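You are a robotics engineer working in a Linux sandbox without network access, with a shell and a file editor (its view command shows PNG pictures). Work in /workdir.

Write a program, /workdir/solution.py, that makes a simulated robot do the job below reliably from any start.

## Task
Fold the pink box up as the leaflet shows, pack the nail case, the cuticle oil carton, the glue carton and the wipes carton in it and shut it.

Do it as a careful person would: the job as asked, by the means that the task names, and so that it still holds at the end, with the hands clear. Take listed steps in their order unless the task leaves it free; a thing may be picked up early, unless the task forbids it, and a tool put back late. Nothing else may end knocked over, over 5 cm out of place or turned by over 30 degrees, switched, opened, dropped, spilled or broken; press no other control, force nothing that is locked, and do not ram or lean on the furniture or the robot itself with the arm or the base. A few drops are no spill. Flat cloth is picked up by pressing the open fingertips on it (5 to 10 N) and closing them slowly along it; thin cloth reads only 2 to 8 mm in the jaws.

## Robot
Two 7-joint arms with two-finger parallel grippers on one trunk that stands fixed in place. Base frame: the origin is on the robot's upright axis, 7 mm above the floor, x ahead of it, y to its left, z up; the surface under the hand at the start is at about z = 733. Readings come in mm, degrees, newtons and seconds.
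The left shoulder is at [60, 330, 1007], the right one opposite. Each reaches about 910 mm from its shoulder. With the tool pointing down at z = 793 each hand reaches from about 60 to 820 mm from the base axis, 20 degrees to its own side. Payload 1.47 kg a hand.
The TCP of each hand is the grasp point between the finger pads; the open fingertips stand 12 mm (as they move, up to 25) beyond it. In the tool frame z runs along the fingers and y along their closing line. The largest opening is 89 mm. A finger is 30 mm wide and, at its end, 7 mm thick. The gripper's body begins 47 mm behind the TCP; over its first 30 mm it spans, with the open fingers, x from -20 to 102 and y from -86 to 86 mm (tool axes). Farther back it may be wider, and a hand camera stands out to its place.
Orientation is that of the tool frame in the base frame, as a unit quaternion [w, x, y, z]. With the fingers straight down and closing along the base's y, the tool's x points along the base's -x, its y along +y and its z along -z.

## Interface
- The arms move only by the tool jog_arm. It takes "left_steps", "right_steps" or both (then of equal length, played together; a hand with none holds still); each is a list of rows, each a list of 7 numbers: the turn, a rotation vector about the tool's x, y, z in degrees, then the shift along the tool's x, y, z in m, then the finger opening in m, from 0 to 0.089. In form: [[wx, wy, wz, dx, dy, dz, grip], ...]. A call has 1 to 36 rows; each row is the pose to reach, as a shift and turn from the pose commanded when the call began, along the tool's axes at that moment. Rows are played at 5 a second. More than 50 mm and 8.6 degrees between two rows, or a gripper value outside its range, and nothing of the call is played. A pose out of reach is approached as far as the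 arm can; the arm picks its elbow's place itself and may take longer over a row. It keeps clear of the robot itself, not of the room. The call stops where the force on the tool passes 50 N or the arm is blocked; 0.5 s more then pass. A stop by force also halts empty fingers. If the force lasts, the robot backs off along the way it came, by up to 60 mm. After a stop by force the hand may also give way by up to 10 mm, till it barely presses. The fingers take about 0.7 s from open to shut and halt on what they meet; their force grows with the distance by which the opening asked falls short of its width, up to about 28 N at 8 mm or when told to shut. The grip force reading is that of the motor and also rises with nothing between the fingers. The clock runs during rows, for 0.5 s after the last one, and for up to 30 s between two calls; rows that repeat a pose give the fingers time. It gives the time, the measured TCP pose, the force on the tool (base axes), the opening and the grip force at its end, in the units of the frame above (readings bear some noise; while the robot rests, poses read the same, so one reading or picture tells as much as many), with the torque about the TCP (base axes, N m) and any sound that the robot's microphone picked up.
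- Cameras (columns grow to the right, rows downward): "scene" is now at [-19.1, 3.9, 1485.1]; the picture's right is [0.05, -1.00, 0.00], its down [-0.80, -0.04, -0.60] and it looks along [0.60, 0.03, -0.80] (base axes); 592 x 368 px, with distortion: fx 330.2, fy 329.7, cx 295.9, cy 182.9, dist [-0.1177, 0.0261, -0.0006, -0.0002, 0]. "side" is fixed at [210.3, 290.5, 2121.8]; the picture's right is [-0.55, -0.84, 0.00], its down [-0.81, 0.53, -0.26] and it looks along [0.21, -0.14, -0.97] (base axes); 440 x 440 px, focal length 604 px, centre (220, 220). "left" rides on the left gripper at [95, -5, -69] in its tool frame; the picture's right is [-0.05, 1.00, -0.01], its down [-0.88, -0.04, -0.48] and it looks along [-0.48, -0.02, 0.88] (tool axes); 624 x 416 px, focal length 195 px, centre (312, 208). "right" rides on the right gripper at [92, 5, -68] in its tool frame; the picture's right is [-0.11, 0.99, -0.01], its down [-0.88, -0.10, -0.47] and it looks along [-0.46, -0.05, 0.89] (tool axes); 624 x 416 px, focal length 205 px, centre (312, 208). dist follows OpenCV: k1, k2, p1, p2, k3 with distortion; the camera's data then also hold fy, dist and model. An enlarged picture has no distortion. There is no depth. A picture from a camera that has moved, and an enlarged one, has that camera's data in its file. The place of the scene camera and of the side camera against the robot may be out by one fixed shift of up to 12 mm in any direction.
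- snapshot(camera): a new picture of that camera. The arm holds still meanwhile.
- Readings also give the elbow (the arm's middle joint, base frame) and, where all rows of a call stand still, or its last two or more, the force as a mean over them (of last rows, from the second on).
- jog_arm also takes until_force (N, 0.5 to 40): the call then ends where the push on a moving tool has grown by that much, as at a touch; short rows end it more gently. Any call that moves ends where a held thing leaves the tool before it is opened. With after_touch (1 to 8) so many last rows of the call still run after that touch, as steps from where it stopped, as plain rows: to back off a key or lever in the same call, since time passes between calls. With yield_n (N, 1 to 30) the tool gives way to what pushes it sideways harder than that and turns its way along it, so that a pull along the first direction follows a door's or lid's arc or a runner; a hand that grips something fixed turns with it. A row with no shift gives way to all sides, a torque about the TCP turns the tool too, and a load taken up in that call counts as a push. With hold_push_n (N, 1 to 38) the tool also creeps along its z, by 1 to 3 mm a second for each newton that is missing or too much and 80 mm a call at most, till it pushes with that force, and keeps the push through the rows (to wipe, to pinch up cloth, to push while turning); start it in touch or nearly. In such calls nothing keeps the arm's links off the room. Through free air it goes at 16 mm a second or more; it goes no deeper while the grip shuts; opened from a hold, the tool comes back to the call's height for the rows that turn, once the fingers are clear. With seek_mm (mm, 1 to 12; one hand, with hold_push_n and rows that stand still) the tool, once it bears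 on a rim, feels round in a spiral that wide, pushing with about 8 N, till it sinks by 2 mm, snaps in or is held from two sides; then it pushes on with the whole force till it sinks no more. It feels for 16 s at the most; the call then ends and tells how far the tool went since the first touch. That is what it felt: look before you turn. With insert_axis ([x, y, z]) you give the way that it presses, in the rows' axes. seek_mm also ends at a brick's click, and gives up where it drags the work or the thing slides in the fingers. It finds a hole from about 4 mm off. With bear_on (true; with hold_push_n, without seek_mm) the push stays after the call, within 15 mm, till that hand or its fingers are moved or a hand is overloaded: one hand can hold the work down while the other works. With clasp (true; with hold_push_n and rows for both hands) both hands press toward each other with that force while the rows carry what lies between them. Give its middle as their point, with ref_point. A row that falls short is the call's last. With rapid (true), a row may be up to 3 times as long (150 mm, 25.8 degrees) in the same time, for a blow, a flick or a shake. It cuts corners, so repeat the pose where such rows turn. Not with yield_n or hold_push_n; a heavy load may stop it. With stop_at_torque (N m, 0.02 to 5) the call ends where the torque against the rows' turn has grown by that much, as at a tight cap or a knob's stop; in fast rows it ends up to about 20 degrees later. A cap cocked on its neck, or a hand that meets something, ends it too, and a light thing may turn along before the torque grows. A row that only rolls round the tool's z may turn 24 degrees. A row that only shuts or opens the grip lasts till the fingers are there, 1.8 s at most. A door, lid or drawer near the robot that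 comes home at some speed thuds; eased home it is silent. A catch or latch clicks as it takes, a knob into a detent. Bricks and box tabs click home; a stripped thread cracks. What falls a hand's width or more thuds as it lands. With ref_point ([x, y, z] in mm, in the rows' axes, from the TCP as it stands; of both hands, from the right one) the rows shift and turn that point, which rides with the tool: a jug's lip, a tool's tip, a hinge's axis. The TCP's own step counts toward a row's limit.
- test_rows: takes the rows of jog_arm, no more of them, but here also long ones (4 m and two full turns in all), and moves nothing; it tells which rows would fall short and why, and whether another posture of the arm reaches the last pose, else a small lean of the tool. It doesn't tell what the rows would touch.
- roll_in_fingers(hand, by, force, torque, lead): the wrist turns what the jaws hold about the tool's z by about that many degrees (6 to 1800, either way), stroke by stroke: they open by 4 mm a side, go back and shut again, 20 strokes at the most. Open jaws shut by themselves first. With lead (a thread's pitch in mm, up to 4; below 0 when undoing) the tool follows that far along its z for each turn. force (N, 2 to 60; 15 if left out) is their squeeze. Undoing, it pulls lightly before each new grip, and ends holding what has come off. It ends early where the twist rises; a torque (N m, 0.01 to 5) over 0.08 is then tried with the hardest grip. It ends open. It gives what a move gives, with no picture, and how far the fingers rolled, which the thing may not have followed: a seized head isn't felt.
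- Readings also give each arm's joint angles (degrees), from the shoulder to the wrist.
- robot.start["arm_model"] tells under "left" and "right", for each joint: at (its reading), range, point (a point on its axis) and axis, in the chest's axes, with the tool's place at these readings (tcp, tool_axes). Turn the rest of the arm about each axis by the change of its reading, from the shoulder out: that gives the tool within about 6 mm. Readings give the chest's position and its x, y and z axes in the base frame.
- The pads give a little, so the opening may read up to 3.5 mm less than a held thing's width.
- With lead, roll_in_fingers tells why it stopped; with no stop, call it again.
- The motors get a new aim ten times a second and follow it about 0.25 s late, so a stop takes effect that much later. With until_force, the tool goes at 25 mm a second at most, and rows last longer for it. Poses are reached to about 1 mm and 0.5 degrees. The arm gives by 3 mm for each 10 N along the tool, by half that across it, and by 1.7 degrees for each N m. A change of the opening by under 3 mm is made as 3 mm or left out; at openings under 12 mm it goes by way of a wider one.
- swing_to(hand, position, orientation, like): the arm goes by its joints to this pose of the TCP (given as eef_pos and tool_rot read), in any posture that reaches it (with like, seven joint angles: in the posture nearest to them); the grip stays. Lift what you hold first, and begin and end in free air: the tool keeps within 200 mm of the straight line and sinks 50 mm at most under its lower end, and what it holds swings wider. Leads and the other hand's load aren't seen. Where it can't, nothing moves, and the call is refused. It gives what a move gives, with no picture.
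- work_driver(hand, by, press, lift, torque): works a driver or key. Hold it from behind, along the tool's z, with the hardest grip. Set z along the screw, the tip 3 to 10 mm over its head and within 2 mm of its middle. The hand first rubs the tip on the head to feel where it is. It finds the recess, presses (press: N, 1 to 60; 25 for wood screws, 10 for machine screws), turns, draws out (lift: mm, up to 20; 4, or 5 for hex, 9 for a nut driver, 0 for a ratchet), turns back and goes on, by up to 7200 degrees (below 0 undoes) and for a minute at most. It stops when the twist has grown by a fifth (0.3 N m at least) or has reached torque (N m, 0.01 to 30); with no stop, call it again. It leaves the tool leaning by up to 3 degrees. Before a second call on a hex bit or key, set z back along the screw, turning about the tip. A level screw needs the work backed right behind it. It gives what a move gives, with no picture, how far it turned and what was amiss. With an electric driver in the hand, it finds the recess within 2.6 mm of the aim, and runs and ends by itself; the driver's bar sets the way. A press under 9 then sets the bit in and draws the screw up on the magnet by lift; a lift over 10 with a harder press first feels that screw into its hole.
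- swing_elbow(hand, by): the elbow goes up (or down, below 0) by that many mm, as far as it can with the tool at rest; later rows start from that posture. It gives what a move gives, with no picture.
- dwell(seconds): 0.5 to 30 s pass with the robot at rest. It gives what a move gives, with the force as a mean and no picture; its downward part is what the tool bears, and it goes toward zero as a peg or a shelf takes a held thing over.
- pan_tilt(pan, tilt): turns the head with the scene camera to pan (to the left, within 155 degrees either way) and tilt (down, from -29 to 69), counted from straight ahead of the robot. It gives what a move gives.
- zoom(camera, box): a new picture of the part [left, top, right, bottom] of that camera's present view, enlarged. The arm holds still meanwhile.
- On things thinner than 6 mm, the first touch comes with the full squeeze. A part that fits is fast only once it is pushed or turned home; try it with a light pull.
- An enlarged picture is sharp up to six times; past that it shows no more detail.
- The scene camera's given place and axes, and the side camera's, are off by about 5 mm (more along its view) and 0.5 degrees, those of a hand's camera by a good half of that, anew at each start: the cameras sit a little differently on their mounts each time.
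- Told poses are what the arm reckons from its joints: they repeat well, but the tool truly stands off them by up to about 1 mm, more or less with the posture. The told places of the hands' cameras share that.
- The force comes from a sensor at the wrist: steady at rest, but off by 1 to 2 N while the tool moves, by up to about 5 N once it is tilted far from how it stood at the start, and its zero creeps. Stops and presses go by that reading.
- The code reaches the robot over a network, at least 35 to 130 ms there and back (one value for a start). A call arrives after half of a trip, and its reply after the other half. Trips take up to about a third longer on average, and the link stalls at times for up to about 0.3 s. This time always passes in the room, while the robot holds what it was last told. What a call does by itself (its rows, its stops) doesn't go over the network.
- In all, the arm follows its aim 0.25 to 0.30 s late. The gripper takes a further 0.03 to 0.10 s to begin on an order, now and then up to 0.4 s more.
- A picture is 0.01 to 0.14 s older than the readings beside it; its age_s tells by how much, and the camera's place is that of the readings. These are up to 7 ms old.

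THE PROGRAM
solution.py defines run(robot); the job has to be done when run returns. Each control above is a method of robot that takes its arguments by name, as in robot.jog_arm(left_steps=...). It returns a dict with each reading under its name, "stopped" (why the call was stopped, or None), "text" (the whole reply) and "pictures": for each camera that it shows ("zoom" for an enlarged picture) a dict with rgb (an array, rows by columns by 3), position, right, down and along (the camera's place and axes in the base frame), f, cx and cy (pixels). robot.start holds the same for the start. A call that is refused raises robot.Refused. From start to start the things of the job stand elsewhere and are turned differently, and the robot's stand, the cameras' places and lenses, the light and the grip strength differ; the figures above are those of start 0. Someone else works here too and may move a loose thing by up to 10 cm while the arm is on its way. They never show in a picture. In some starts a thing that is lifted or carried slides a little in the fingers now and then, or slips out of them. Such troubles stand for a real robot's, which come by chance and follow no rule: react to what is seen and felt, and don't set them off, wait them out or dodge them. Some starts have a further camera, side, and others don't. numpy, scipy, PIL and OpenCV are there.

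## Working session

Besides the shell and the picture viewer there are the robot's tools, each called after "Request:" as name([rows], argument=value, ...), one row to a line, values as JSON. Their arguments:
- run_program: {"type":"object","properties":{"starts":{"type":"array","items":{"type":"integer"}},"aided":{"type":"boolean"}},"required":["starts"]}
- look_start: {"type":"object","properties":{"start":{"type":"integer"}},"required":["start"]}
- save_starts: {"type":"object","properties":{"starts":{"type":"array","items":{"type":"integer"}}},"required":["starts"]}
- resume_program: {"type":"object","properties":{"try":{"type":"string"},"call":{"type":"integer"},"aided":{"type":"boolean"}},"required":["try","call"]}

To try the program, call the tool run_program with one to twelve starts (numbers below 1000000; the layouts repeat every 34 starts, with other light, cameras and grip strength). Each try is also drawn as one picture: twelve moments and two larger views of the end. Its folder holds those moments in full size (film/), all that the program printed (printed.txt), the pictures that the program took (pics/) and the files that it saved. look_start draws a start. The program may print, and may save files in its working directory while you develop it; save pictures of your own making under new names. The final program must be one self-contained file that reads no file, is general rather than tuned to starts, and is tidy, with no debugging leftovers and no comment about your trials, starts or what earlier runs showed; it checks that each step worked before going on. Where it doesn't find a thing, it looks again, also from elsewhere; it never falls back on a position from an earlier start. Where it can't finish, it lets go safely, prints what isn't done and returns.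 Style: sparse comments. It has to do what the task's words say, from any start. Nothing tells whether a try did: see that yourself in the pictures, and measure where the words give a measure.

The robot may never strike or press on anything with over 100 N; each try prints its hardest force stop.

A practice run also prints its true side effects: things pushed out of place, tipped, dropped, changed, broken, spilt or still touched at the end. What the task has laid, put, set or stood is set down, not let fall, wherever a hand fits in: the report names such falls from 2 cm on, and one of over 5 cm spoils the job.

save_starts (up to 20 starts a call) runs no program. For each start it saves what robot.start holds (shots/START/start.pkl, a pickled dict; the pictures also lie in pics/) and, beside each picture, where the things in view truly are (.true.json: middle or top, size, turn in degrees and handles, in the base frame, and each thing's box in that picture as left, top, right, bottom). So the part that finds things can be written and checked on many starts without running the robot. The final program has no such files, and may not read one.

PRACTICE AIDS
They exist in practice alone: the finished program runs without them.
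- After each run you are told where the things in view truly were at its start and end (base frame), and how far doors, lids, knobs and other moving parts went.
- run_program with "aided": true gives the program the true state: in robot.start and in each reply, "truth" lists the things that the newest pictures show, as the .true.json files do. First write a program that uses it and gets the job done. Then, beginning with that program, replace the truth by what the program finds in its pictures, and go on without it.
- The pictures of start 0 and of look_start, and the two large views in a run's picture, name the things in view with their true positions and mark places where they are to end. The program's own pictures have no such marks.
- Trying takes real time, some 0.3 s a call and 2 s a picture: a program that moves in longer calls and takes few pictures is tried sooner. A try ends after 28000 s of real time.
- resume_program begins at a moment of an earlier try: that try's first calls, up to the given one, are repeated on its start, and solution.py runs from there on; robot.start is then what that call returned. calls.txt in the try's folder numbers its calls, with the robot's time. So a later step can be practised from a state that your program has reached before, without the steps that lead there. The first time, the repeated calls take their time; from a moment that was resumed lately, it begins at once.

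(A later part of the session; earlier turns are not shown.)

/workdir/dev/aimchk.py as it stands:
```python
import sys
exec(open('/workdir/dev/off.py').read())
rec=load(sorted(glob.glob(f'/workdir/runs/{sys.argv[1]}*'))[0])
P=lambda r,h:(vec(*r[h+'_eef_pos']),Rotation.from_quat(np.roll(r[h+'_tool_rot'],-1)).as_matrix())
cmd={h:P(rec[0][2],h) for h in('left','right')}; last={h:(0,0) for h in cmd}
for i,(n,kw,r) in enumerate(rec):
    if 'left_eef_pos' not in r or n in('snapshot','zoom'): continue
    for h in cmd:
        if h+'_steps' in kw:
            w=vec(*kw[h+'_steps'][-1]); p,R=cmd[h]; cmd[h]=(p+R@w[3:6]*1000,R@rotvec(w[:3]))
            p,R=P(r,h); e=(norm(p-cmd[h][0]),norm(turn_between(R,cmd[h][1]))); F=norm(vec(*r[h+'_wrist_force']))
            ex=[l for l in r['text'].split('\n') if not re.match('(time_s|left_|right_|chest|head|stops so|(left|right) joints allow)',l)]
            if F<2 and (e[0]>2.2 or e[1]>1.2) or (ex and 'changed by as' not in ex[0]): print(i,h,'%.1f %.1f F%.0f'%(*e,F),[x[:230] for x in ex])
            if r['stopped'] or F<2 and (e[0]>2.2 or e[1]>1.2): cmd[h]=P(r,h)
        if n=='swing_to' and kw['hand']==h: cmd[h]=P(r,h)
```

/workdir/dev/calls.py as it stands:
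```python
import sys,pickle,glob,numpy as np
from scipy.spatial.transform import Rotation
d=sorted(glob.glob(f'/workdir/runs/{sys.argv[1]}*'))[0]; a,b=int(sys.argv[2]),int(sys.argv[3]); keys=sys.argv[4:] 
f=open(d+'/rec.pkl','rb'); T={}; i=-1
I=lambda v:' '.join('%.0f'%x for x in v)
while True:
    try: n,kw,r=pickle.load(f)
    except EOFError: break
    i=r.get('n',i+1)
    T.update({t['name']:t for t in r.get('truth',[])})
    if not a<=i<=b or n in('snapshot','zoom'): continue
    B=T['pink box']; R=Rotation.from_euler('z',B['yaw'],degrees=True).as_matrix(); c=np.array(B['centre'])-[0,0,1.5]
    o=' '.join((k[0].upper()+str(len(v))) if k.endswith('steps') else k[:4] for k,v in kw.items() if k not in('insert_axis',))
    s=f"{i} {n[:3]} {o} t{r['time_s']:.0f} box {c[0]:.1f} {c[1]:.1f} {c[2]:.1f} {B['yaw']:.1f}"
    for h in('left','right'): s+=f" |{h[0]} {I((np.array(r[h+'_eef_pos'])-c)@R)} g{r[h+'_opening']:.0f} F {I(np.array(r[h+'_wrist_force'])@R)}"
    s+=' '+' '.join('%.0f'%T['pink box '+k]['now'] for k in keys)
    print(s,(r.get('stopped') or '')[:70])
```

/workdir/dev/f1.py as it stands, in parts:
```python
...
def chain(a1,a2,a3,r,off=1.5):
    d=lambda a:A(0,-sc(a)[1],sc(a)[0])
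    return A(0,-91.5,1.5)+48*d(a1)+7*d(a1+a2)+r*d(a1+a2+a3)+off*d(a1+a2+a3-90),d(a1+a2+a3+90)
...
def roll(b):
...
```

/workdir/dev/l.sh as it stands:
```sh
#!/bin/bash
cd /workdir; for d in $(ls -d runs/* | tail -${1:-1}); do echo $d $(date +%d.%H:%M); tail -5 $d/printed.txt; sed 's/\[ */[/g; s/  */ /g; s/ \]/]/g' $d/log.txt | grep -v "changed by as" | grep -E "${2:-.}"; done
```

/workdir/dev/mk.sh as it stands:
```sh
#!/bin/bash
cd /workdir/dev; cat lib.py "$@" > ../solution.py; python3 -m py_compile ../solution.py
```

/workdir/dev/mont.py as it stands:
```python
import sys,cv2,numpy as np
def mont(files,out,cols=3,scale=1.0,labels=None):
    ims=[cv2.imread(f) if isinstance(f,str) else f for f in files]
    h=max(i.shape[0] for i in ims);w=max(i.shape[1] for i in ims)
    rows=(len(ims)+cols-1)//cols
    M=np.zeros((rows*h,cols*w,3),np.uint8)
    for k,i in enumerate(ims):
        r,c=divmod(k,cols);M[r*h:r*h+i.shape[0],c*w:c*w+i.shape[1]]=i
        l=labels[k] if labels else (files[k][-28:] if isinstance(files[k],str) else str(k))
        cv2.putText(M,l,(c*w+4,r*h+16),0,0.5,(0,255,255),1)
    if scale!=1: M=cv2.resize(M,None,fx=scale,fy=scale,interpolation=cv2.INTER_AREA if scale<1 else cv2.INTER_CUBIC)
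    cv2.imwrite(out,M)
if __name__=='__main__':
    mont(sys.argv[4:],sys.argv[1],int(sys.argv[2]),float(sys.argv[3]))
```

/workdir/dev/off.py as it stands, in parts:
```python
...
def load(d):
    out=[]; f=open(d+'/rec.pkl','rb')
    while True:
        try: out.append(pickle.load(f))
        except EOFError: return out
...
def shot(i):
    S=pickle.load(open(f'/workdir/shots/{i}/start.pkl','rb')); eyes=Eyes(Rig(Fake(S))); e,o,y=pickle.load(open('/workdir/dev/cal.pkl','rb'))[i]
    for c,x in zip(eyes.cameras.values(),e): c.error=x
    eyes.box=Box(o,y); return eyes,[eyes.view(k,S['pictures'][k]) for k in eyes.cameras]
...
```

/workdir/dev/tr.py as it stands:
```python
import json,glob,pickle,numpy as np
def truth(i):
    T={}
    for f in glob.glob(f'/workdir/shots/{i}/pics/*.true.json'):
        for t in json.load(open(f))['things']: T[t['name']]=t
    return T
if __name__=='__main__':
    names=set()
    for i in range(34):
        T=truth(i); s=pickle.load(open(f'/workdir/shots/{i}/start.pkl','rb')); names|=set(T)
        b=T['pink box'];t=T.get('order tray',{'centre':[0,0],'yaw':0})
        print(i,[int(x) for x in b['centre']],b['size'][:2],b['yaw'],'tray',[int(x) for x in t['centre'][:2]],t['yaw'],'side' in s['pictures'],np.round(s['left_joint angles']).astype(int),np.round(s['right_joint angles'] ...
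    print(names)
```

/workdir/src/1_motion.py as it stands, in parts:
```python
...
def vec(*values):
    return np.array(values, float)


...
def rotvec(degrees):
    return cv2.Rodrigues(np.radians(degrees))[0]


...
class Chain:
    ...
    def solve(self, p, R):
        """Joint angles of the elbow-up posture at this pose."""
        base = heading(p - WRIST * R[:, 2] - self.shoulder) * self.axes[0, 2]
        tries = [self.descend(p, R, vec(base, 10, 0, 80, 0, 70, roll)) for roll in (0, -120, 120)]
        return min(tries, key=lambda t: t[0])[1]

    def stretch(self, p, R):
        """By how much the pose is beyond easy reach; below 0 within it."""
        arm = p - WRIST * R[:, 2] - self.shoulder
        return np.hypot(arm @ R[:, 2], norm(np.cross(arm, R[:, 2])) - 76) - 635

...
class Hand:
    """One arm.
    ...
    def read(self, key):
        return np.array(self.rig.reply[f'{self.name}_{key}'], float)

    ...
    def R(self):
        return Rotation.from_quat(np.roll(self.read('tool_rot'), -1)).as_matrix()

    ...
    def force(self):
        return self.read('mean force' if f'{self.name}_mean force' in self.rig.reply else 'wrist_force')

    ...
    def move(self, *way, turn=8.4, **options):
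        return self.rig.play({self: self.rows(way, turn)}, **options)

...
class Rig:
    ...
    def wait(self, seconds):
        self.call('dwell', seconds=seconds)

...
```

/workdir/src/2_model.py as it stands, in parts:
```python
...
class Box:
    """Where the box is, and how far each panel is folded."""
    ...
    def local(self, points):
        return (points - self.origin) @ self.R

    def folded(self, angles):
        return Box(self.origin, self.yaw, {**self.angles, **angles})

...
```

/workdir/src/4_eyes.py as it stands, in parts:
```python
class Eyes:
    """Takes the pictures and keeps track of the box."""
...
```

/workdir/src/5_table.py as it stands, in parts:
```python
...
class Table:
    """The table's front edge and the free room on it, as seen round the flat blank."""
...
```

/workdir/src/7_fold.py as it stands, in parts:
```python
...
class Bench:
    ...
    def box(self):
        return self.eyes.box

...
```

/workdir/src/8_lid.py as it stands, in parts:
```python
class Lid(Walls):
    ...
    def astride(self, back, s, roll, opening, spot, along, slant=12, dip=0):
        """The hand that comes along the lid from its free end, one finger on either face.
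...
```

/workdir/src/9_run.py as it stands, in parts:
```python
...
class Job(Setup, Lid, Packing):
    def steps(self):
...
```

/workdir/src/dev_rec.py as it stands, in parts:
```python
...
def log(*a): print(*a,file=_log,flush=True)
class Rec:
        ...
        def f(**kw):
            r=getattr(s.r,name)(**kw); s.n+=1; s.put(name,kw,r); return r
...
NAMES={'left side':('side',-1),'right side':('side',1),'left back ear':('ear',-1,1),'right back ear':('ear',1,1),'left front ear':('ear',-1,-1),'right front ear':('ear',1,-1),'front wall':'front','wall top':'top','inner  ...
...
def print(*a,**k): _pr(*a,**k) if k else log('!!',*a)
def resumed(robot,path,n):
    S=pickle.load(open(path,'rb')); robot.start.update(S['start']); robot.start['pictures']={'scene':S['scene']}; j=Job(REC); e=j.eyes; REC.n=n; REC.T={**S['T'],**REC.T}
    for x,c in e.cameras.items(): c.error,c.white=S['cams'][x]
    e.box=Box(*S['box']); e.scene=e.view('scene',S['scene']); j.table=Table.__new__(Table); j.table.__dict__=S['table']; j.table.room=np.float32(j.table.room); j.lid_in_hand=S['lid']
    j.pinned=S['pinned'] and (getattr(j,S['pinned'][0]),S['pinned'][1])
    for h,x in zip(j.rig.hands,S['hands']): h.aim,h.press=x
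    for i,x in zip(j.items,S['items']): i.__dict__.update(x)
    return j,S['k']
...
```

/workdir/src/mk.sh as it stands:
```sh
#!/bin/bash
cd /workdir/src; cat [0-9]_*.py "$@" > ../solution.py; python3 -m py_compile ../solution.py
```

```bash
cd /workdir && cat > dev/dry.py <<'E'
exec(open('/workdir/dev/off.py').read())
class Dry:
    Refused=KeyError
    def __init__(s,S): s.start=S; s.r=dict(S); s.r['stopped']=None; s.r['text']=''; s.rows=0; s.worst=-999
    def jog_arm(s,**kw):
        for h in('left','right'):
            if h+'_steps' in kw:
                W=np.vstack([np.zeros(7),kw[h+'_steps']]); assert len(W)<=37 and np.isfinite(W).all()
                p=vec(*s.r[h+'_eef_pos']); R=Rotation.from_quat(np.roll(s.r[h+'_tool_rot'],-1)).as_matrix()
                for w in W[1:]: s.worst=max(s.worst,getattr(job,h).chain.stretch(p+R@w[3:6]*1000,R@rotvec(w[:3])))
                s.r=dict(s.r); s.r[h+'_eef_pos']=p+R@w[3:6]*1000; s.r[h+'_tool_rot']=np.roll(Rotation.from_matrix(R@rotvec(w[:3])).as_quat(),1); s.r[h+'_opening']=max(3,w[6]*1000); s.r[h+'_gripper_force']=9
                s.r[h+'_joint angles']=getattr(job,h).chain.solve(s.r[h+'_eef_pos'],R@rotvec(w[:3])); s.r[h+'_wrist_force']=3*job.box.v
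        s.rows+=len(W)+1.5; return s.r
    def dwell(s,seconds): s.rows+=seconds*5; return s.r
i=int(sys.argv[1]); eyes,V=shot(i); rb=Dry(eyes.rig.robot.start); job=Job(rb); job.table=Table(V,eyes.box); job.eyes.box=Box(*pickle.load(open('/workdir/dev/plans.pkl','rb'))[i])
def look(s,*g): s.box=s.box.folded(g[0] if g else {}); return s
Eyes.look=look; Hand.meet_edge=lambda s,p,*a:(s.move((p,)),0*X)[1]; Job.views_round=lambda s,*a:V
def sight(s,item,hand,span):
    if span==100: item.yaw=s.box.yaw+item.slot[2]
Job.sight=sight
for t,f,*a in job.steps()[2:]:
    rb.rows=0; rb.worst=-999
    try: f(*a); e=''
    except Failed as x: e=x
    print(t[:28],'%.0fs'%(rb.rows/5),'%.0f'%rb.worst,e,*[job.box.origin]*('to the' in t),end=' | ')
E
python3 dev/dry.py 24
```

```text
fold up the near side wall 42s -68  | fold up the far side wall 30s -154  | fold in the far back ear 17s -121  | fold in the near back ear 17s -178  | fold in the near front ear 2s -68 the right arm fell short | fold in the far front ear 24s -72  | fold up the front wall 17s -67 the finger slipped off the card's edge | roll the inner wall over 20s 8  | fold up the back wall 2s -225 the left arm fell short | fold in the far wing of the  52s -13  | fold in the near wing of the 24s -158  | fold in the flap 11s -36  | find the items 2s -12 the right arm fell short | Traceback (most recent call last):
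  File "/workdir/dev/dry.py", line 23, in <module>
    try: f(*a); e=''
         ~^^^^
  File "/workdir/src/8_lid.py", line 221, in draw_near
    room = np.min([table.clearance(swept) - 22] + [item.distance(swept) - 45 for item in self.items], (0, 1, 3))
                                                   ~~~~~~~~~~~~~^^^^^^^
  File "/workdir/src/6_items.py", line 22, in distance
    local = abs((points - self.centre) @ rot(Z, self.yaw))[..., :2]
                 ~~~~~~~^~~~~~~~~~~~~
TypeError: unsupported operand type(s) for -: 'float' and 'NoneType'
```

```bash
cd /workdir && sed -i 's/^Job.sight=sight/Job.sight=sight; Hand.give=property(lambda s:np.eye(3)*.05)/' dev/dry.py && python3 dev/dry.py 24 | tr '|' '\n' | tail -14 | tr '\n' '|'
```

```text
 roll the inner wall over 18s 8  | fold up the back wall 28s -13  | fold in the far wing of the  23s -40  | fold in the near wing of the 24s -158  | fold in the flap 11s -36  | find the items 5s -13  | bring the box to the items 11s -48  [496.1 241.2 733.5] | pack the nail case 20s -9  | pack the cuticle oil carton 19s -8  | pack the glue carton 24s -25  | pack the wipes carton 18s -59  | shut the lid 44s -81  | move the hands clear 2s -145  | 
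```

Request:
run_program(starts=[11,24], aided=true)

```text
start 11: the program ran to its end; ended at 492 s after 299 calls; force stops 4, the hardest at 113 N; side effects: none; picture: runs/060_start11/film.png
truly, at the start (base frame, mm): pink box middle [520.0, 112.0, 747.0], turned 9.0 degrees; nail case middle [590.0, -166.0, 759.0], turned -146.0 degrees; pink box inside top [520.0, 113.0, 749.0], turned 9.0 degrees; cuticle oil carton middle [641.0, -227.0, 761.0], turned 46.0 degrees; glue carton middle [682.0, -267.0, 759.0], turned -102.0 degrees; wipes carton middle [693.0, -352.0, 758.0], turned 16.0 degrees; pink box left side middle [411.0, 94.0, 747.0], turned to 0.0 degrees (shut 90.0, open 0.0); pink box left back ear middle [393.0, 208.0, 747.0], turned to 0.0 degrees (shut 90.0, open 0.0); pink box left front ear middle [430.0, -22.0, 747.0], turned to -0.0 degrees (shut 90.0, open 0.0); pink box back wall middle [502.0, 226.0, 747.0], turned to -0.0 degrees (shut 90.0, open 0.0); pink box front wall middle [539.0, -3.0, 747.0], turned to -0.0 degrees (shut 90.0, open 0.0); pink box wall top middle [543.0, -30.0, 747.0], turned to -0.0 degrees (shut 90.0, open 0.0); pink box right side middle [630.0, 129.0, 747.0], turned to 0.0 degrees (shut 90.0, open 0.0); pink box inner wall middle [547.0, -56.0, 747.0], turned to 0.0 degrees (shut 90.0, open 0.0); pink box right back ear middle [612.0, 243.0, 747.0], turned to 0.0 degrees (shut 90.0, open 0.0); pink box right front ear middle [648.0, 13.0, 747.0], turned to -0.0 degrees (shut 90.0, open 0.0)
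truly, at the end (base frame, mm): pink box middle [542.0, 156.0, 747.0], turned 16.0 degrees; nail case middle [590.0, -166.0, 759.0], turned -146.0 degrees; pink box inside top [541.0, 158.0, 749.0], turned 16.0 degrees; cuticle oil carton middle [641.0, -227.0, 761.0], turned 46.0 degrees; glue carton middle [682.0, -267.0, 759.0], turned -102.0 degrees; wipes carton middle [693.0, -352.0, 758.0], turned 16.0 degrees; pink box right back ear middle [575.0, 257.0, 772.0], turned to 90.5 degrees (shut 90.0, open 0.0); pink box back wall middle [510.0, 263.0, 761.0], turned to 33.4 degrees (shut 90.0, open 0.0); pink box right side middle [625.0, 181.0, 771.0], turned to 88.8 degrees (shut 90.0, open 0.0); pink box left back ear middle [460.0, 223.0, 771.0], turned to 91.7 degrees (shut 90.0, open 0.0); pink box left side middle [459.0, 132.0, 771.0], turned to 90.2 degrees (shut 90.0, open 0.0); pink box wall top middle [567.0, 71.0, 796.0], turned to 81.2 degrees (shut 90.0, open 0.0); pink box inner wall middle [566.0, 75.0, 773.0], turned to 97.9 degrees (shut 90.0, open 0.0); pink box front wall middle [568.0, 68.0, 771.0], turned to 89.5 degrees (shut 90.0, open 0.0); pink box right front ear middle [622.0, 88.0, 772.0], turned to 89.6 degrees (shut 90.0, open 0.0); pink box left front ear middle [512.0, 55.0, 771.0], turned to 89.6 degrees (shut 90.0, open 0.0)
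truly, parts that move: pink box left side turns from 90 (shut) to 0 (open) degrees: 0 at the start, 0 to 151.3 on the way, 90.2 at the end; pink box left back ear turns from 90 (shut) to 0 (open) degrees: 0 at the start, -47 to 160.9 on the way, 91.7 at the end; pink box left front ear turns from 90 (shut) to 0 (open) degrees: -0 at the start, -47 to 159.5 on the way, 89.6 at the end; pink box back wall turns from 90 (shut) to 0 (open) degrees: -0 at the start, -0 to 90.1 on the way, 33.4 at the end; pink box front wall turns from 90 (shut) to 0 (open) degrees: -0 at the start, -0.1 to 90.5 on the way, 89.5 at the end; pink box wall top turns from 90 (shut) to 0 (open) degrees: -0 at the start, -0.1 to 96.8 on the way, 81.2 at the end; pink box right side turns from 90 (shut) to 0 (open) degrees: 0 at the start, 0 to 148.4 on the way, 88.8 at the end; pink box inner wall turns from 90 (shut) to 0 (open) degrees: 0 at the start, 0 to 109.8 on the way, 97.9 at the end

start 24: the program ran to its end; ended at 380 s after 222 calls; force stops 2, the hardest at 50 N; side effects: none; picture: runs/060_start24/film.png
truly, at the start (base frame, mm): pink box middle [473.0, 345.0, 735.0], turned 25.0 degrees; nail case middle [707.0, -89.0, 746.0], turned 88.0 degrees; pink box inside top [472.0, 347.0, 736.0], turned 25.0 degrees; cuticle oil carton middle [666.0, -29.0, 749.0], turned -175.0 degrees; glue carton middle [655.0, 10.0, 747.0], turned -172.0 degrees; wipes carton middle [651.0, 74.0, 746.0], turned -15.0 degrees; pink box back wall middle [424.0, 450.0, 735.0], turned to -0.0 degrees (shut 90.0, open 0.0); pink box right back ear middle [524.0, 496.0, 735.0], turned to 0.0 degrees (shut 90.0, open 0.0); pink box right side middle [573.0, 392.0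, 735.0], turned to 0.0 degrees (shut 90.0, open 0.0); pink box left back ear middle [324.0, 403.0, 735.0], turned to 0.0 degrees (shut 90.0, open 0.0); pink box left side middle [372.0, 299.0, 735.0], turned to 0.0 degrees (shut 90.0, open 0.0); pink box lid middle [377.0, 550.0, 735.0], turned to -0.0 degrees (shut 90.0, open 0.0); pink box right lid wing middle [467.0, 596.0, 735.0], turned to 0.0 degrees (shut 90.0, open 0.0); pink box front wall middle [521.0, 240.0, 735.0], turned to -0.0 degrees (shut 90.0, open 0.0); pink box right front ear middle [622.0, 285.0, 735.0], turned to -0.0 degrees (shut 90.0, open 0.0); pink box wall top middle [533.0, 215.0, 735.0], turned to -0.0 degrees (shut 90.0, open 0.0)
truly, at the end (base frame, mm): pink box middle [505.0, 334.0, 735.0], turned -8.0 degrees; nail case middle [707.0, -89.0, 746.0], turned 88.0 degrees; pink box inside top [506.0, 336.0, 736.0], turned -8.0 degrees; cuticle oil carton middle [666.0, -29.0, 749.0], turned -175.0 degrees; glue carton middle [655.0, 10.0, 747.0], turned -172.0 degrees; wipes carton middle [651.0, 74.0, 746.0], turned -15.0 degrees; pink box wall top middle [494.0, 246.0, 783.0], turned to 83.2 degrees (shut 90.0, open 0.0); pink box inner wall middle [494.0, 250.0, 760.0], turned to 95.9 degrees (shut 90.0, open 0.0); pink box front wall middle [493.0, 243.0, 759.0], turned to 89.4 degrees (shut 90.0, open 0.0); pink box left front ear middle [437.0, 254.0, 759.0], turned to 89.6 degrees (shut 90.0, open 0.0); pink box left back ear middle [458.0, 429.0, 759.0], turned to 91.5 degrees (shut 90.0, open 0.0); pink box right front ear middle [550.0, 239.0, 759.0], turned to 89.6 degrees (shut 90.0, open 0.0); pink box right back ear middle [576.0, 413.0, 759.0], turned to 91.1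 degrees (shut 90.0, open 0.0); pink box back wall middle [521.0, 449.0, 735.0], turned to -0.0 degrees (shut 90.0, open 0.0); pink box right side middle [591.0, 323.0, 759.0], turned to 90.1 degrees (shut 90.0, open 0.0); pink box left side middle [419.0, 346.0, 759.0], turned to 89.6 degrees (shut 90.0, open 0.0)
truly, parts that move: pink box back wall turns from 90 (shut) to 0 (open) degrees: -0 at the start, -0 to 0.1 on the way, -0 at the end; pink box right back ear turns from 90 (shut) to 0 (open) degrees: 0 at the start, -49.5 to 159.6 on the way, 91.1 at the end; pink box right side turns from 90 (shut) to 0 (open) degrees: 0 at the start, 0 to 152.2 on the way, 90.1 at the end; pink box left back ear turns from 90 (shut) to 0 (open) degrees: 0 at the start, -43.4 to 160.3 on the way, 91.5 at the end; pink box left side turns from 90 (shut) to 0 (open) degrees: 0 at the start, 0 to 150.3 on the way, 89.6 at the end; pink box lid turns from 90 (shut) to 0 (open) degrees: -0 at the start, -0 to -0 on the way, 0 at the end; pink box right lid wing turns from 90 (shut) to 0 (open) degrees: 0 at the start, 0 to 0 on the way, 0 at the end; pink box front wall turns from 90 (shut) to 0 (open) degrees: -0 at the start, -0.3 to 90.4 on the way, 89.4 at the end
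```

```bash
cd /workdir && dev/l.sh 2 | cut -c1-150
```

```text
runs/060_start11 04.16:39
== survey #0 t0
 look#25 [-1.1 -0.4 1.9] 0.2 moved 0 sup 0.82 cpu 0.2 
== slide #25 t27 520 111 9
 look#36 [0.1 0.5 0.] 0.5 moved 5 sup 0.88 cpu 0.2 
== side[-1] #36 t38
 look#57 [0.5 0.8 0.] -0.2 moved 8 sup 0.80 cpu 0.2 LS=21/20
 look#67 [0. 0.8 0.] 0.6 moved 0 sup 0.92 cpu 0.2 LS=90/90 LBE=-24/-24 LFE=-23/-24
== side[1] #67 t90
 look#79 [-0.5 0.6 0.] -0.0 moved 5 sup 0.88 cpu 0.2 RS=19/20
 look#89 [0.6 0.6 0.] 0.1 moved 0 sup 0.92 cpu 0.2 RS=88/88 RBE=-16/-16 RFE=-24/-16
== ear[1, 1] #89 t129
 look#98 [0.9 -0.1 0.] 0.1 moved 0 sup 0.96 cpu 0.2 RBE=91/91 RFE=-15/-16
== ear[-1, 1] #98 t148
 look#107 [1. 0.2 0.] 0.1 moved 0 sup 0.86 cpu 0.2 LBE=93/92
== ear[-1, -1] #107 t167
 look#123 [-0.4 0.5 0.] -0.3 moved 1 sup 0.85 cpu 0.2 LFE=91/91
== ear[1, -1] #123 t194
 look#132 [0.3 0.5 0.] -0.2 moved 0 sup 0.85 cpu 0.2 RFE=93/93
== front_wall #132 t213
 look#151 [-0.3 0.2 0.] 0.0 moved 1 sup 0.84 cpu 0.2 FW=13/12 WT=8/15 IW=8/0
 look#157 [0.1 -0. 0.] -0.0 moved 0 sup 0.74 cpu 0.8 FW=43/43 WT=40/44 IW=18/1
== roll_over #157 t256
 look#168 [0.2 0.4 0.] -0.0 moved 0 sup 0.68 cpu 0.5 FW=89/90 WT=71/81 IW=93/98
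== raise_lid #168 t279 546 149 8
 look#173 [0.2 0.7 0.] -0.1 moved 0 sup 0.77 cpu 0.2 WT=46/81 IW=90/98
 look#177 [0.6 0.4 0.] -0.0 moved 1 sup 0.86 cpu 0.2 WT=42/81
 look#193 [0.2 0.9 0.] 0.8 moved 1 sup 0.84 cpu 0.2 WT=36/81 BW=75/75 LID=6/6
== wing[1] #193 t316
 look#199 [-1.2 0.1 0.] 0.6 moved 6 sup 0.80 cpu 0.2 RBE=100/91 WT=32/81 LID=3/6 RLW=60/61
 look#205 [-0.7 0.9 0.] -0.0 moved 3 sup 0.79 cpu 0.2 RBE=91/91 RLW=73/72
 stopped: stopped in row 7 (right hand): the force on the tool passed its limit at 113 N (the readings are from after the stop); the commanded pose is
!! Trouble: stopped in row 7 (right hand): the force on the tool passed its limit at 113 N (the readings are from after the stop); the commanded pose 
 look#219 [0.4 1.7 0.] 0.8 moved 5 sup 0.75 cpu 0.9 WT=40/81 BW=28/28 LID=-2/5 RLW=81/94
 look#223 [0.5 1.4 0.] 0.8 moved 0 sup 0.81 cpu 0.2 RLW=84/94
 look#233 [0.2 1. 0.] 0.5 moved 1 sup 0.79 cpu 0.2 WT=36/81 BW=76/76 LID=5/6 RLW=95/94
 look#237 [-0.1 1. 0.] 0.6 moved 0 sup 0.82 cpu 0.2 WT=32/81
 stopped: stopped in row 7 (right hand): the force on the tool passed its limit at 90 N (the readings are from after the stop); the commanded pose is 
!! Trouble: stopped in row 7 (right hand): the force on the tool passed its limit at 90 N (the readings are from after the stop); the commanded pose i
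 look#247 [0.5 0.9 0.] 0.6 moved 2 sup 0.74 cpu 0.8 FW=84/90 BW=33/32 LID=-2/5 RLW=85/97
 look#261 [0.3 1.1 0.] 0.3 moved 1 sup 0.74 cpu 0.2 BW=76/76 LID=5/5 RLW=88/97
 look#265 [-0. 1.1 0.] 0.4 moved 0 sup 0.83 cpu 0.2 FW=90/90 RLW=97/97
 stopped: stopped in row 7 (right hand): the force on the tool passed its limit at 91 N (the readings are from after the stop); the commanded pose is 
!! Trouble: stopped in row 7 (right hand): the force on the tool passed its limit at 91 N (the readings are from after the stop); the commanded pose i
 look#275 [-0.3 0.9 0.] 0.2 moved 2 sup 0.81 cpu 1.0 FW=85/90 BW=34/33 LID=-2/5
 look#289 [0.7 0.1 0.] -0.1 moved 1 sup 0.77 cpu 0.2 BW=76/76 LID=5/5
 look#293 [0.3 0.2 0.] -0.1 moved 0 sup 0.82 cpu 0.2 FW=90/90
 stopped: stopped in row 7 (right hand): the force on the tool passed its limit at 94 N (the readings are from after the stop); the commanded pose is 
!! Trouble: stopped in row 7 (right hand): the force on the tool passed its limit at 94 N (the readings are from after the stop); the commanded pose i
!! Not done: fold in the far wing of the lid; fold in the near wing of the lid; fold in the flap; find the items; bring the box to the items; pack the
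runs/060_start24 04.16:39
== survey #0 t0
 look#25 [-0.7 0.1 2.1] -0.1 moved 0 sup 0.87 cpu 0.2 
== slide #25 t27 472 345 24
 look#32 [-0.6 1.3 -0.3] -0.1 moved 1 sup 0.86 cpu 0.2 
 look#38 [0.2 1. -0.3] 0.2 moved 13 sup 0.87 cpu 0.6 
== side[-1] #46 t51
 look#66 [0.5 0.8 -0.3] -0.5 moved 8 sup 0.88 cpu 0.2 LS=20/20
 look#76 [0.9 0.2 -0.3] 0.5 moved 1 sup 0.95 cpu 0.2 LS=89/89 LBE=-22/-22 LFE=-22/-22
== side[1] #76 t103
 look#89 [0.3 0.6 -0.3] 0.0 moved 7 sup 0.89 cpu 0.2 RS=20/20
 look#99 [0.4 0.7 -0.3] 0.3 moved 0 sup 0.95 cpu 0.2 RS=90/90 RBE=-23/-23 RFE=-23/-23
== ear[1, 1] #99 t142
 look#108 [0.6 1. -0.3] 0.2 moved 0 sup 0.93 cpu 0.2 RBE=92/91
== ear[-1, 1] #108 t161
 look#117 [0.4 0.9 -0.3] 0.3 moved 0 sup 0.91 cpu 0.2 LBE=93/92
== ear[-1, -1] #117 t179
 look#133 [1.1 -0.1 -0.3] 0.0 moved 1 sup 0.91 cpu 0.2 RBE=87/91 LFE=91/91
== ear[1, -1] #133 t208
 look#142 [1. 0.3 -0.3] 0.2 moved 0 sup 0.85 cpu 0.2 RBE=91/91 RFE=92/92
== front_wall #142 t226
 look#161 [-0.1 0.5 -0.3] 0.4 moved 0 sup 0.86 cpu 0.2 FW=13/13 WT=6/12 IW=7/0
 look#167 [-0.1 1. -0.3] 0.2 moved 1 sup 0.87 cpu 0.4 FW=50/50 WT=36/45 IW=13/2
== roll_over #167 t270
 stopped: stopped in row 4 (left hand): the force on the tool passed its limit at 50 N (the readings are from after the stop); the commanded pose is n
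!! Trouble: stopped in row 4 (left hand): the force on the tool passed its limit at 50 N (the readings are from after the stop); the commanded pose is
 look#180 [-0.4 0.7 -0.3] -0.5 moved 2 sup 0.58 cpu 0.2 FW=54/90 WT=30/77 IW=8/102
!! Trouble: the right arm fell short
 look#195 [-0.1 0.9 -0.3] 0.4 moved 0 sup 0.64 cpu 0.2 RFE=100/90 WT=24/81 IW=2/98
 stopped: stopped in row 2 (left hand): the force on the tool passed its limit at 50 N (the readings are from after the stop); the commanded pose is n
!! Trouble: stopped in row 2 (left hand): the force on the tool passed its limit at 50 N (the readings are from after the stop); the commanded pose is
 look#209 [0.1 0.1 -0.3] 0.5 moved 8 sup 0.58 cpu 0.2 
 look#213 [-0.2 0.4 -0.3] 0.4 moved 0 sup 0.64 cpu 0.2 LFE=84/90 FW=59/89 WT=20/83 IW=-2/96
!! Trouble: the right arm fell short
!! Not done: roll the inner wall over; fold up the back wall; fold in the far wing of the lid; fold in the near wing of the lid; fold in the flap; fin
```

```bash
cd /workdir && python3 dev/calls.py 060_start11 190 207 'back wall' 'right lid wing' | cut -c1-135; python3 dev/aimchk.py 060_start11 | grep -v "F[01] \[\]" | cut -c1-220 | head -8; python3 - <<'E'
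exec(open('/workdir/dev/off.py').read())
rec=load('/workdir/runs/060_start11')
for i in (190,194,195,196,200,202,206,207,208,209,210):
    n,kw,r=rec[i]
    if 'left_elbow' in r and n!='zoom' and n!='snapshot': print(i,r['left_joint angles'],r['left_elbow'],r['right_eef_pos'])
E
python3 dev/calls.py 060_start24 168 186 'front wall' 'wall top' 'inner wall'| cut -c1-135
```

```text
190 jog L4 t316 box 547.0 149.0 745.5 8.0 |l -3 110 238 g50 F 0 1 0 |r 1 30 24 g0 F -3 -4 35 75 0 
194 jog L13 t320 box 547.0 149.0 745.5 8.0 |l 110 130 203 g3 F 3 1 -0 |r 1 30 24 g0 F -3 -3 34 76 -0 
195 jog L22 t325 box 547.0 149.0 745.5 9.0 |l 102 105 207 g3 F 2 1 -1 |r 2 30 24 g0 F -3 -3 34 78 49 
196 jog L18 t329 box 543.0 153.0 745.5 11.0 |l 102 100 217 g50 F 12 0 -2 |r 1 29 24 g0 F -9 -2 36 76 61 
200 jog L29 t336 box 540.0 156.0 745.5 14.0 |l 79 118 210 g36 F 4 0 2 |r 3 29 24 g0 F -10 3 34 74 124 
201 dwe seco t339 box 540.0 156.0 745.5 14.0 |l 79 117 210 g36 F 4 0 2 |r 3 29 24 g0 F -10 3 34 74 125 
202 jog L7 t341 box 541.0 155.0 745.5 14.0 |l 41 105 237 g50 F 0 1 -0 |r 2 30 24 g0 F -9 2 34 77 72 
206 jog L4 t343 box 541.0 155.0 745.5 14.0 |l 89 109 230 g50 F 0 0 -0 |r 2 30 24 g0 F -8 3 33 76 72 
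21 left 10.4 0.5 F0 ["stopped in row 10 (left hand): the force on the tool changed by as much as was asked; the commanded pose now lies on the row's line, as far along as the tool got"]
164 right 1.8 0.3 F0 ['heard: click, click']
188 left 2.6 0.6 F2 []
212 left 6.7 3.7 F2 ['stopped in row 7 (right hand): the force on the tool passed its limit at 113 N (the readings are from after the stop); the commanded pose is now the measured one']
240 left 20.7 9.3 F3 ['stopped in row 7 (right hand): the force on the tool passed its limit at 90 N (the readings are from after the stop); the commanded pose is now the measured one']
268 left 25.5 10.8 F3 ['stopped in row 7 (right hand): the force on the tool passed its limit at 91 N (the readings are from after the stop); the commanded pose is now the measured one']
296 left 21.9 9.8 F3 ['stopped in row 7 (right hand): the force on the tool passed its limit at 94 N (the readings are from after the stop); the commanded pose is now the measured one']
190 [-75.1, -6.2, 77.3, 116.4, 17.7, 64.1, 3.4] [104.0, 298.0, 1299.9] [544.2, 178.9, 769.7]
194 [-35.2, 42.5, 53.2, 75.2, -19.6, 85.3, 22.8] [265.1, 423.0, 1201.9] [544.3, 178.9, 769.7]
195 [-35.5, 42.7, 61.8, 79.2, -32.7, 86.2, -15.7] [264.0, 418.1, 1205.3] [544.2, 179.0, 769.7]
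196 [-36.5, 38.5, 54.9, 79.8, -17.3, 83.5, 24.2] [251.0, 418.0, 1216.8] [538.5, 182.1, 769.8]
200 [-41.9, 36.6, 56.4, 84.7, -14.0, 86.4, 24.8] [237.0, 430.0, 1225.1] [535.5, 184.6, 769.8]
202 [-65.4, 9.8, 72.4, 111.7, -0.2, 62.4, 18.2] [132.9, 369.0, 1293.0] [535.9, 184.4, 769.7]
206 [-43.4, 33.5, 58.1, 86.4, -14.0, 81.9, 27.7] [224.9, 423.9, 1236.0] [536.0, 184.5, 769.6]
210 [-44.9, 35.5, 58.3, 87.7, -13.5, 85.3, 26.4] [228.1, 434.1, 1229.9] [536.5, 184.4, 769.6]
168 jog R3 t272 box 500.0 325.0 733.5 -8.0 |l -0 52 25 g0 F -3 2 33 |r -0 -119 135 g89 F 0 -0 -0 50 45 2 
169 jog R36 t280 box 500.0 325.0 733.5 -8.0 |l -0 52 25 g0 F -2 2 33 |r -0 -71 58 g54 F 1 -1 14 85 93 12 
170 jog R3 t281 box 500.0 325.0 733.5 -8.0 |l 0 52 25 g0 F -2 2 33 |r 0 -76 32 g35 F 1 -5 2 89 96 50 
171 jog R2 t282 box 501.0 326.0 733.5 -8.0 |l -1 52 25 g0 F -1 3 32 |r -0 -81 32 g24 F -5 -17 6 90 86 76 
172 jog R4 t284 box 502.0 327.0 733.5 -7.0 |l 0 53 26 g0 F -2 0 4 |r -2 -88 32 g9 F 0 -1 1 90 71 109 stopped in row 4 (left hand): the 
173 jog R2 t286 box 502.0 327.0 733.5 -7.0 |l 0 53 26 g0 F -2 0 4 |r -2 -90 32 g21 F 0 -0 -0 90 77 102 
174 jog R6 t288 box 502.0 327.0 733.5 -7.0 |l 0 52 26 g0 F -2 0 4 |r -3 -91 140 g21 F 0 0 0 90 77 102 
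175 jog L5 t290 box 502.0 327.0 733.5 -7.0 |l 7 56 52 g0 F -0 0 -0 |r -3 -91 139 g21 F 0 0 -0 90 77 102 
176 jog R3 t292 box 502.0 327.0 733.5 -7.0 |l 7 56 52 g0 F -0 0 -0 |r 10 -192 110 g21 F 0 0 -0 90 77 102 
177 jog L6 t294 box 502.0 327.0 733.5 -7.0 |l -1 50 56 g0 F -1 -0 -1 |r 10 -192 110 g21 F 0 -0 -1 90 77 102 
181 jog L11 t297 box 502.0 327.0 733.5 -7.0 |l -0 53 25 g1 F -1 3 27 |r 9 -192 110 g21 F 0 -0 -1 90 77 102 
182 jog L3 hold bear t299 box 502.0 327.0 733.5 -7.0 |l 0 53 25 g0 F -4 3 33 |r 9 -192 110 g21 F 0 -0 -1 90 77 102 
183 jog R5 t302 box 502.0 327.0 733.5 -7.0 |l 0 53 25 g0 F -5 3 37 |r -2 -121 135 g88 F 0 0 -0 90 78 101 
184 jog R36 t312 box 502.0 327.0 733.5 -8.0 |l -1 53 25 g0 F -4 2 34 |r -1 -76 44 g38 F 0 0 -0 90 81 98 
185 jog R3 t313 box 502.0 327.0 733.5 -8.0 |l -1 53 25 g0 F -4 3 33 |r -1 -76 43 g38 F 0 0 -0 90 81 98 
186 jog R2 t315 box 502.0 327.0 733.5 -8.0 |l -1 53 25 g1 F -3 3 32 |r -1 -75 43 g50 F 0 0 -0 90 81 98 
```

```bash
cd /workdir && python3 dev/calls.py 060_start11 210 212 'back wall' 'right lid wing' | cut -c1-135;python3 dev/calls.py 060_start11 234 239 'back wall' 'right lid wing' | cut -c1-135;  python3 - <<'E'
exec(open('/workdir/dev/off.py').read())
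rec=load('/workdir/runs/060_start11')
print(rec[238][2]['text'][-330:]); print({k:v for k,v in rec[238][2].items() if 'torque' in k or 'joint a' in k or 'gripper' in k}); print(rec[234][2]['right_joint angles'])
print(np.array(rec[238][1]['left_steps'])[:12]*[1,1,1,1e3,1e3,1e3,1e3])
mont([list(rec[i][2]['pictures'].values())[0]['rgb'][...,::-1].copy() for i in (197,198,199,235,236,237)],'/workdir/v/a.png',3,.8)
E
```

```text
210 jog L30 t350 box 541.0 155.0 745.5 14.0 |l 70 124 209 g13 F 2 1 0 |r 3 30 24 g0 F -8 3 33 76 163 
211 dwe seco t354 box 541.0 155.0 745.5 14.0 |l 70 124 209 g13 F 3 0 0 |r 3 30 24 g0 F -8 3 33 76 163 
212 jog L7 t356 box 544.0 152.0 745.5 15.0 |l 40 109 235 g50 F -1 -2 1 |r 3 29 25 g0 F -1 -2 4 76 94 stopped in row 7 (right hand): the
234 jog L7 t387 box 545.0 153.0 745.5 14.0 |l 90 110 230 g50 F -0 1 0 |r 0 28 24 g0 F -4 -4 35 76 94 
238 jog L30 t394 box 545.0 153.0 745.5 14.0 |l 70 124 209 g13 F 2 1 0 |r 0 29 24 g0 F -3 -4 35 76 164 
239 dwe seco t398 box 545.0 153.0 745.5 14.0 |l 70 124 209 g13 F 1 1 0 |r -0 28 24 g0 F -3 -4 34 76 164 
gles: [24.9, 53.0, 20.7, 83.1, 31.2, 34.4, -3.8]
right_elbow: [290.9, -202.0, 1144.1]
left joints allow a turn about the tool's z of: [230.0, -160.0]
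chest position: [-0.6, -0.2, 1006.9]
chest axes: [[1.0, 0.0, 0.0006], [0.0, 1.0, 0.0003], [-0.0006, -0.0003, 1.0]]
head pan, tilt: [8.7, 54.8]
stops so far: 1, the hardest at 113 N
{'left_ft_torque': [0.05, -0.02, 0.03], 'left_gripper_force': 3.3, 'left_joint angles': [-45.2, 37.1, 59.9, 86.7, -15.0, 85.7, 28.3], 'right_ft_torque': [0.0, 0.1, -0.02], 'right_gripper_force': 0.8, 'right_joint angles': [24.9, 53.0, 20.7, 83.1, 31.2, 34.4, -3.8]}
[24.9, 53.0, 20.7, 83.1, 31.2, 34.4, -3.8]
[[ -0.5   0.   -2.3   3.   -0.9   5.2  50. ]
 [ -1.    0.   -4.6   6.   -1.8  10.3  50. ]
 [ -1.5   0.   -6.9   9.   -2.7  15.5  50. ]
 [ -3.2   0.  -15.1  10.8  -6.8  15.1  50. ]
 [ -5.    0.  -23.3  12.6 -10.9  14.7  50. ]
 [ -6.7   0.  -31.5  14.4 -15.1  14.3  50. ]
 [ -8.4   0.  -39.7  16.2 -19.2  13.9  50. ]
 [-10.2   0.  -48.   18.  -23.3  13.5  50. ]
 [-10.2   0.  -48.   14.3 -26.8  13.1  40. ]
 [-10.3   0.  -48.6  14.2 -27.2  13.1  39.9]
 [ -8.6   0.  -40.5  13.9 -23.4  13.   39.1]
 [ -7.7   0.  -36.3  13.5 -21.6  13.1  38.6]]
```

View /workdir/v/a.png

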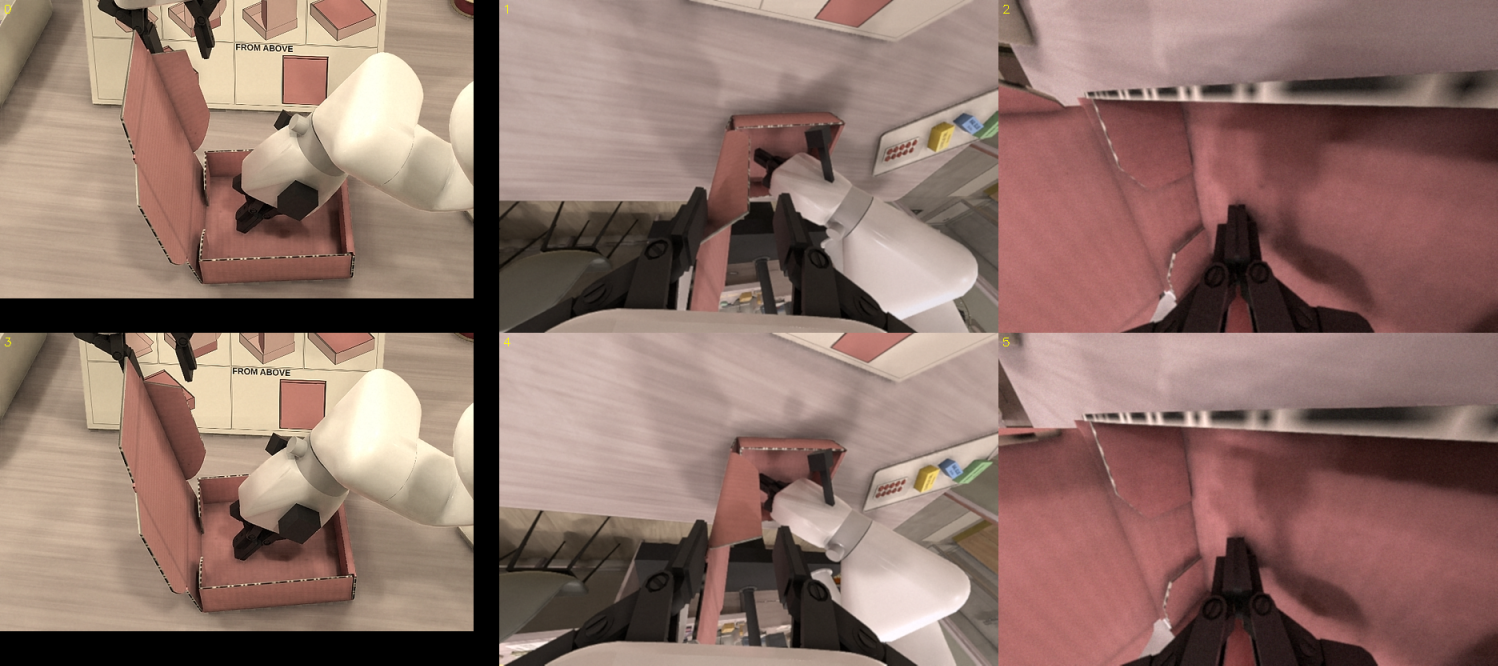

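```bash
cd /workdir && cat >> src/dev_rec.py <<'E'
def begin(robot,tr,state,n):
    global REC
    if 'left_eef_pos' not in robot.start: robot.start.update(robot.dwell(seconds=0.5)); n+=1
    REC=Rec(robot); j,k=resumed(robot,f'/workdir/runs/{tr}/state{state}.pkl',n); T=REC.T
    if state!=n:
        j.eyes.box=Box(vec(*T['pink box']['centre'][:2],j.box.origin[2]),T['pink box']['yaw'],{**j.box.angles,**{v:T['pink box '+x]['now'] for x,v in NAMES.items() if 'pink box '+x in T}})
        for h in j.rig.hands: h.aim=(h.pos,h.R,h.opening*(h.opening>5))
    return j
def st(j,m,*k): log(m,*[f"{h.name[0]} {np.int32(j.box.local(h.pos).round())} g{h.opening:.0f}/{float(h.read('gripper_force')):.0f} F{np.int32((h.force@j.box.R).round())}" for h in j.rig.hands],*['%.0f'%REC.T['pink box '+x]['now'] for x in k])
E
cat > src/dev_e.py <<'E'
def run(robot):
    j=begin(robot,'060_start11',193,239); h=j.left; P=lambda *a:j.astride(80,1,*a); K=('back wall','right lid wing')
    try:
        for g in (17,22,27,32,37,42,46,50):
            h.move(P(0,g,(-33,-1.5),142,18)); st(j,g,*K)
        for t in (.5,1): j.rig.wait(t); st(j,'w',*K)
        for k in (.2,.4,.6,.8,1):
            h.move(P(0,50,(-33-27*k,-1.5),142+23*k,18-18*k)); st(j,k,*K)
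        for v in (5,10,15):
            h.move(5,P(0,50,(-33,-1.5),142,18)); h.move(v,P(0,50,(-60,-1.5),165,0)); st(j,f'v{v}',*K)
    except Failed as e: st(j,'stop',*K)
E
src/mk.sh dev_rec.py dev_e.py
```

```text
(no output)
```

Request:
resume_program(try="060_start11", call=239, aided=true)

```text
start 11: the program ran to its end; ended at 413 s after 13 calls; force stops 2, the hardest at 113 N; side effects: order box is still touched; order box lid is still touched; picture: runs/061_start11/film.png
truly, at the start (base frame, mm): pink box middle [520.0, 112.0, 747.0], turned 9.0 degrees; nail case middle [590.0, -166.0, 759.0], turned -146.0 degrees; pink box inside top [520.0, 113.0, 749.0], turned 9.0 degrees; cuticle oil carton middle [641.0, -227.0, 761.0], turned 46.0 degrees; glue carton middle [682.0, -267.0, 759.0], turned -102.0 degrees; wipes carton middle [693.0, -352.0, 758.0], turned 16.0 degrees; pink box left side middle [411.0, 94.0, 747.0], turned to 0.0 degrees (shut 90.0, open 0.0); pink box left back ear middle [393.0, 208.0, 747.0], turned to 0.0 degrees (shut 90.0, open 0.0); pink box left front ear middle [430.0, -22.0, 747.0], turned to -0.0 degrees (shut 90.0, open 0.0); pink box back wall middle [502.0, 226.0, 747.0], turned to -0.0 degrees (shut 90.0, open 0.0); pink box front wall middle [539.0, -3.0, 747.0], turned to -0.0 degrees (shut 90.0, open 0.0); pink box wall top middle [543.0, -30.0, 747.0], turned to -0.0 degrees (shut 90.0, open 0.0); pink box right side middle [630.0, 129.0, 747.0], turned to 0.0 degrees (shut 90.0, open 0.0); pink box inner wall middle [547.0, -56.0, 747.0], turned to 0.0 degrees (shut 90.0, open 0.0); pink box right back ear middle [612.0, 243.0, 747.0], turned to 0.0 degrees (shut 90.0, open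 0.0); pink box right front ear middle [648.0, 13.0, 747.0], turned to -0.0 degrees (shut 90.0, open 0.0)
truly, at the end (base frame, mm): pink box middle [543.0, 154.0, 747.0], turned 16.0 degrees; nail case middle [590.0, -166.0, 759.0], turned -146.0 degrees; pink box inside top [542.0, 156.0, 749.0], turned 16.0 degrees; cuticle oil carton middle [641.0, -227.0, 761.0], turned 46.0 degrees; glue carton middle [682.0, -267.0, 759.0], turned -102.0 degrees; wipes carton middle [693.0, -352.0, 758.0], turned 16.0 degrees; pink box lid flap middle [507.0, 278.0, 985.0], turned to -1.2 degrees (shut 90.0, open 0.0); pink box back wall middle [516.0, 247.0, 771.0], turned to 77.4 degrees (shut 90.0, open 0.0); pink box left back ear middle [461.0, 222.0, 771.0], turned to 91.8 degrees (shut 90.0, open 0.0); pink box right back ear middle [576.0, 255.0, 772.0], turned to 90.6 degrees (shut 90.0, open 0.0); pink box right lid wing middle [593.0, 268.0, 886.0], turned to 97.2 degrees (shut 90.0, open 0.0); pink box left side middle [460.0, 130.0, 771.0], turned to 90.2 degrees (shut 90.0, open 0.0); pink box right side middle [626.0, 178.0, 771.0], turned to 88.8 degrees (shut 90.0, open 0.0); pink box lid middle [511.0, 264.0, 880.0], turned to 4.7 degrees (shut 90.0, open 0.0); pink box inner wall middle [566.0, 73.0, 773.0], turned to 97.9 degrees (shut 90.0, open 0.0); pink box wall top middle [567.0, 69.0, 796.0], turned to 81.1 degrees (shut 90.0, open 0.0)
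truly, parts that move: pink box left side turns from 90 (shut) to 0 (open) degrees: 0 at the start, 0 to 151.3 on the way, 90.2 at the end; pink box left back ear turns from 90 (shut) to 0 (open) degrees: 0 at the start, -47 to 160.9 on the way, 91.8 at the end; pink box left front ear turns from 90 (shut) to 0 (open) degrees: -0 at the start, -47 to 159.5 on the way, 89.6 at the end; pink box back wall turns from 90 (shut) to 0 (open) degrees: -0 at the start, -0 to 88.9 on the way, 77.4 at the end; pink box front wall turns from 90 (shut) to 0 (open) degrees: -0 at the start, -0.1 to 90.5 on the way, 89.5 at the end; pink box wall top turns from 90 (shut) to 0 (open) degrees: -0 at the start, -0.1 to 96.8 on the way, 81.1 at the end; pink box right side turns from 90 (shut) to 0 (open) degrees: 0 at the start, 0 to 148.4 on the way, 88.8 at the end; pink box inner wall turns from 90 (shut) to 0 (open) degrees: 0 at the start, 0 to 109.8 on the way, 97.9 at the end
```

```bash
cd /workdir && dev/l.sh 1 | cut -c1-150
```

```text
runs/061_start11 04.16:50
17 l [71 121 209] g16/3 F[-1 1 2] r [0 29 24] g0/0 F[-3 -3 34] 77 158
22 l [72 119 209] g23/2 F[2 1 -1] r [0 29 24] g0/1 F[-3 -4 35] 76 148
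27 l [71 116 209] g27/1 F[1 1 -1] r [0 29 24] g0/0 F[-3 -4 35] 77 142
32 l [71 114 210] g33/2 F[-1 1 0] r [0 29 24] g0/1 F[-3 -4 34] 76 130
37 l [72 112 210] g37/1 F[1 1 0] r [0 29 24] g0/1 F[-3 -4 34] 76 118
42 l [71 109 209] g42/0 F[0 0 0] r [0 29 24] g0/0 F[-3 -4 34] 76 97
46 l [71 107 209] g46/0 F[0 1 0] r [0 29 24] g0/0 F[-3 -3 34] 76 97
50 l [70 105 209] g50/0 F[0 0 0] r [0 29 24] g0/0 F[-3 -3 34] 76 97
w l [70 105 209] g50/0 F[0 0 0] r [0 29 24] g0/1 F[-2 -3 34] 76 97
w l [70 105 209] g50/0 F[0 0 0] r [1 29 24] g0/0 F[-2 -3 34] 76 97
0.2 l [66 108 212] g50/1 F[8 0 -6] r [-2 31 24] g0/1 F[-5 -3 35] 77 97
0.4 l [60 109 218] g50/1 F[9 0 -6] r [-2 31 27] g0/1 F[-5 -1 36] 78 97
 stopped: stopped in row 1 (right hand): the force on the tool passed its limit at 97 N (the readings are from after the stop); the commanded pose is 
stop l [53 108 225] g50/0 F[0 0 0] r [-2 30 25] g0/0 F[-2 -1 4] 77 97
```

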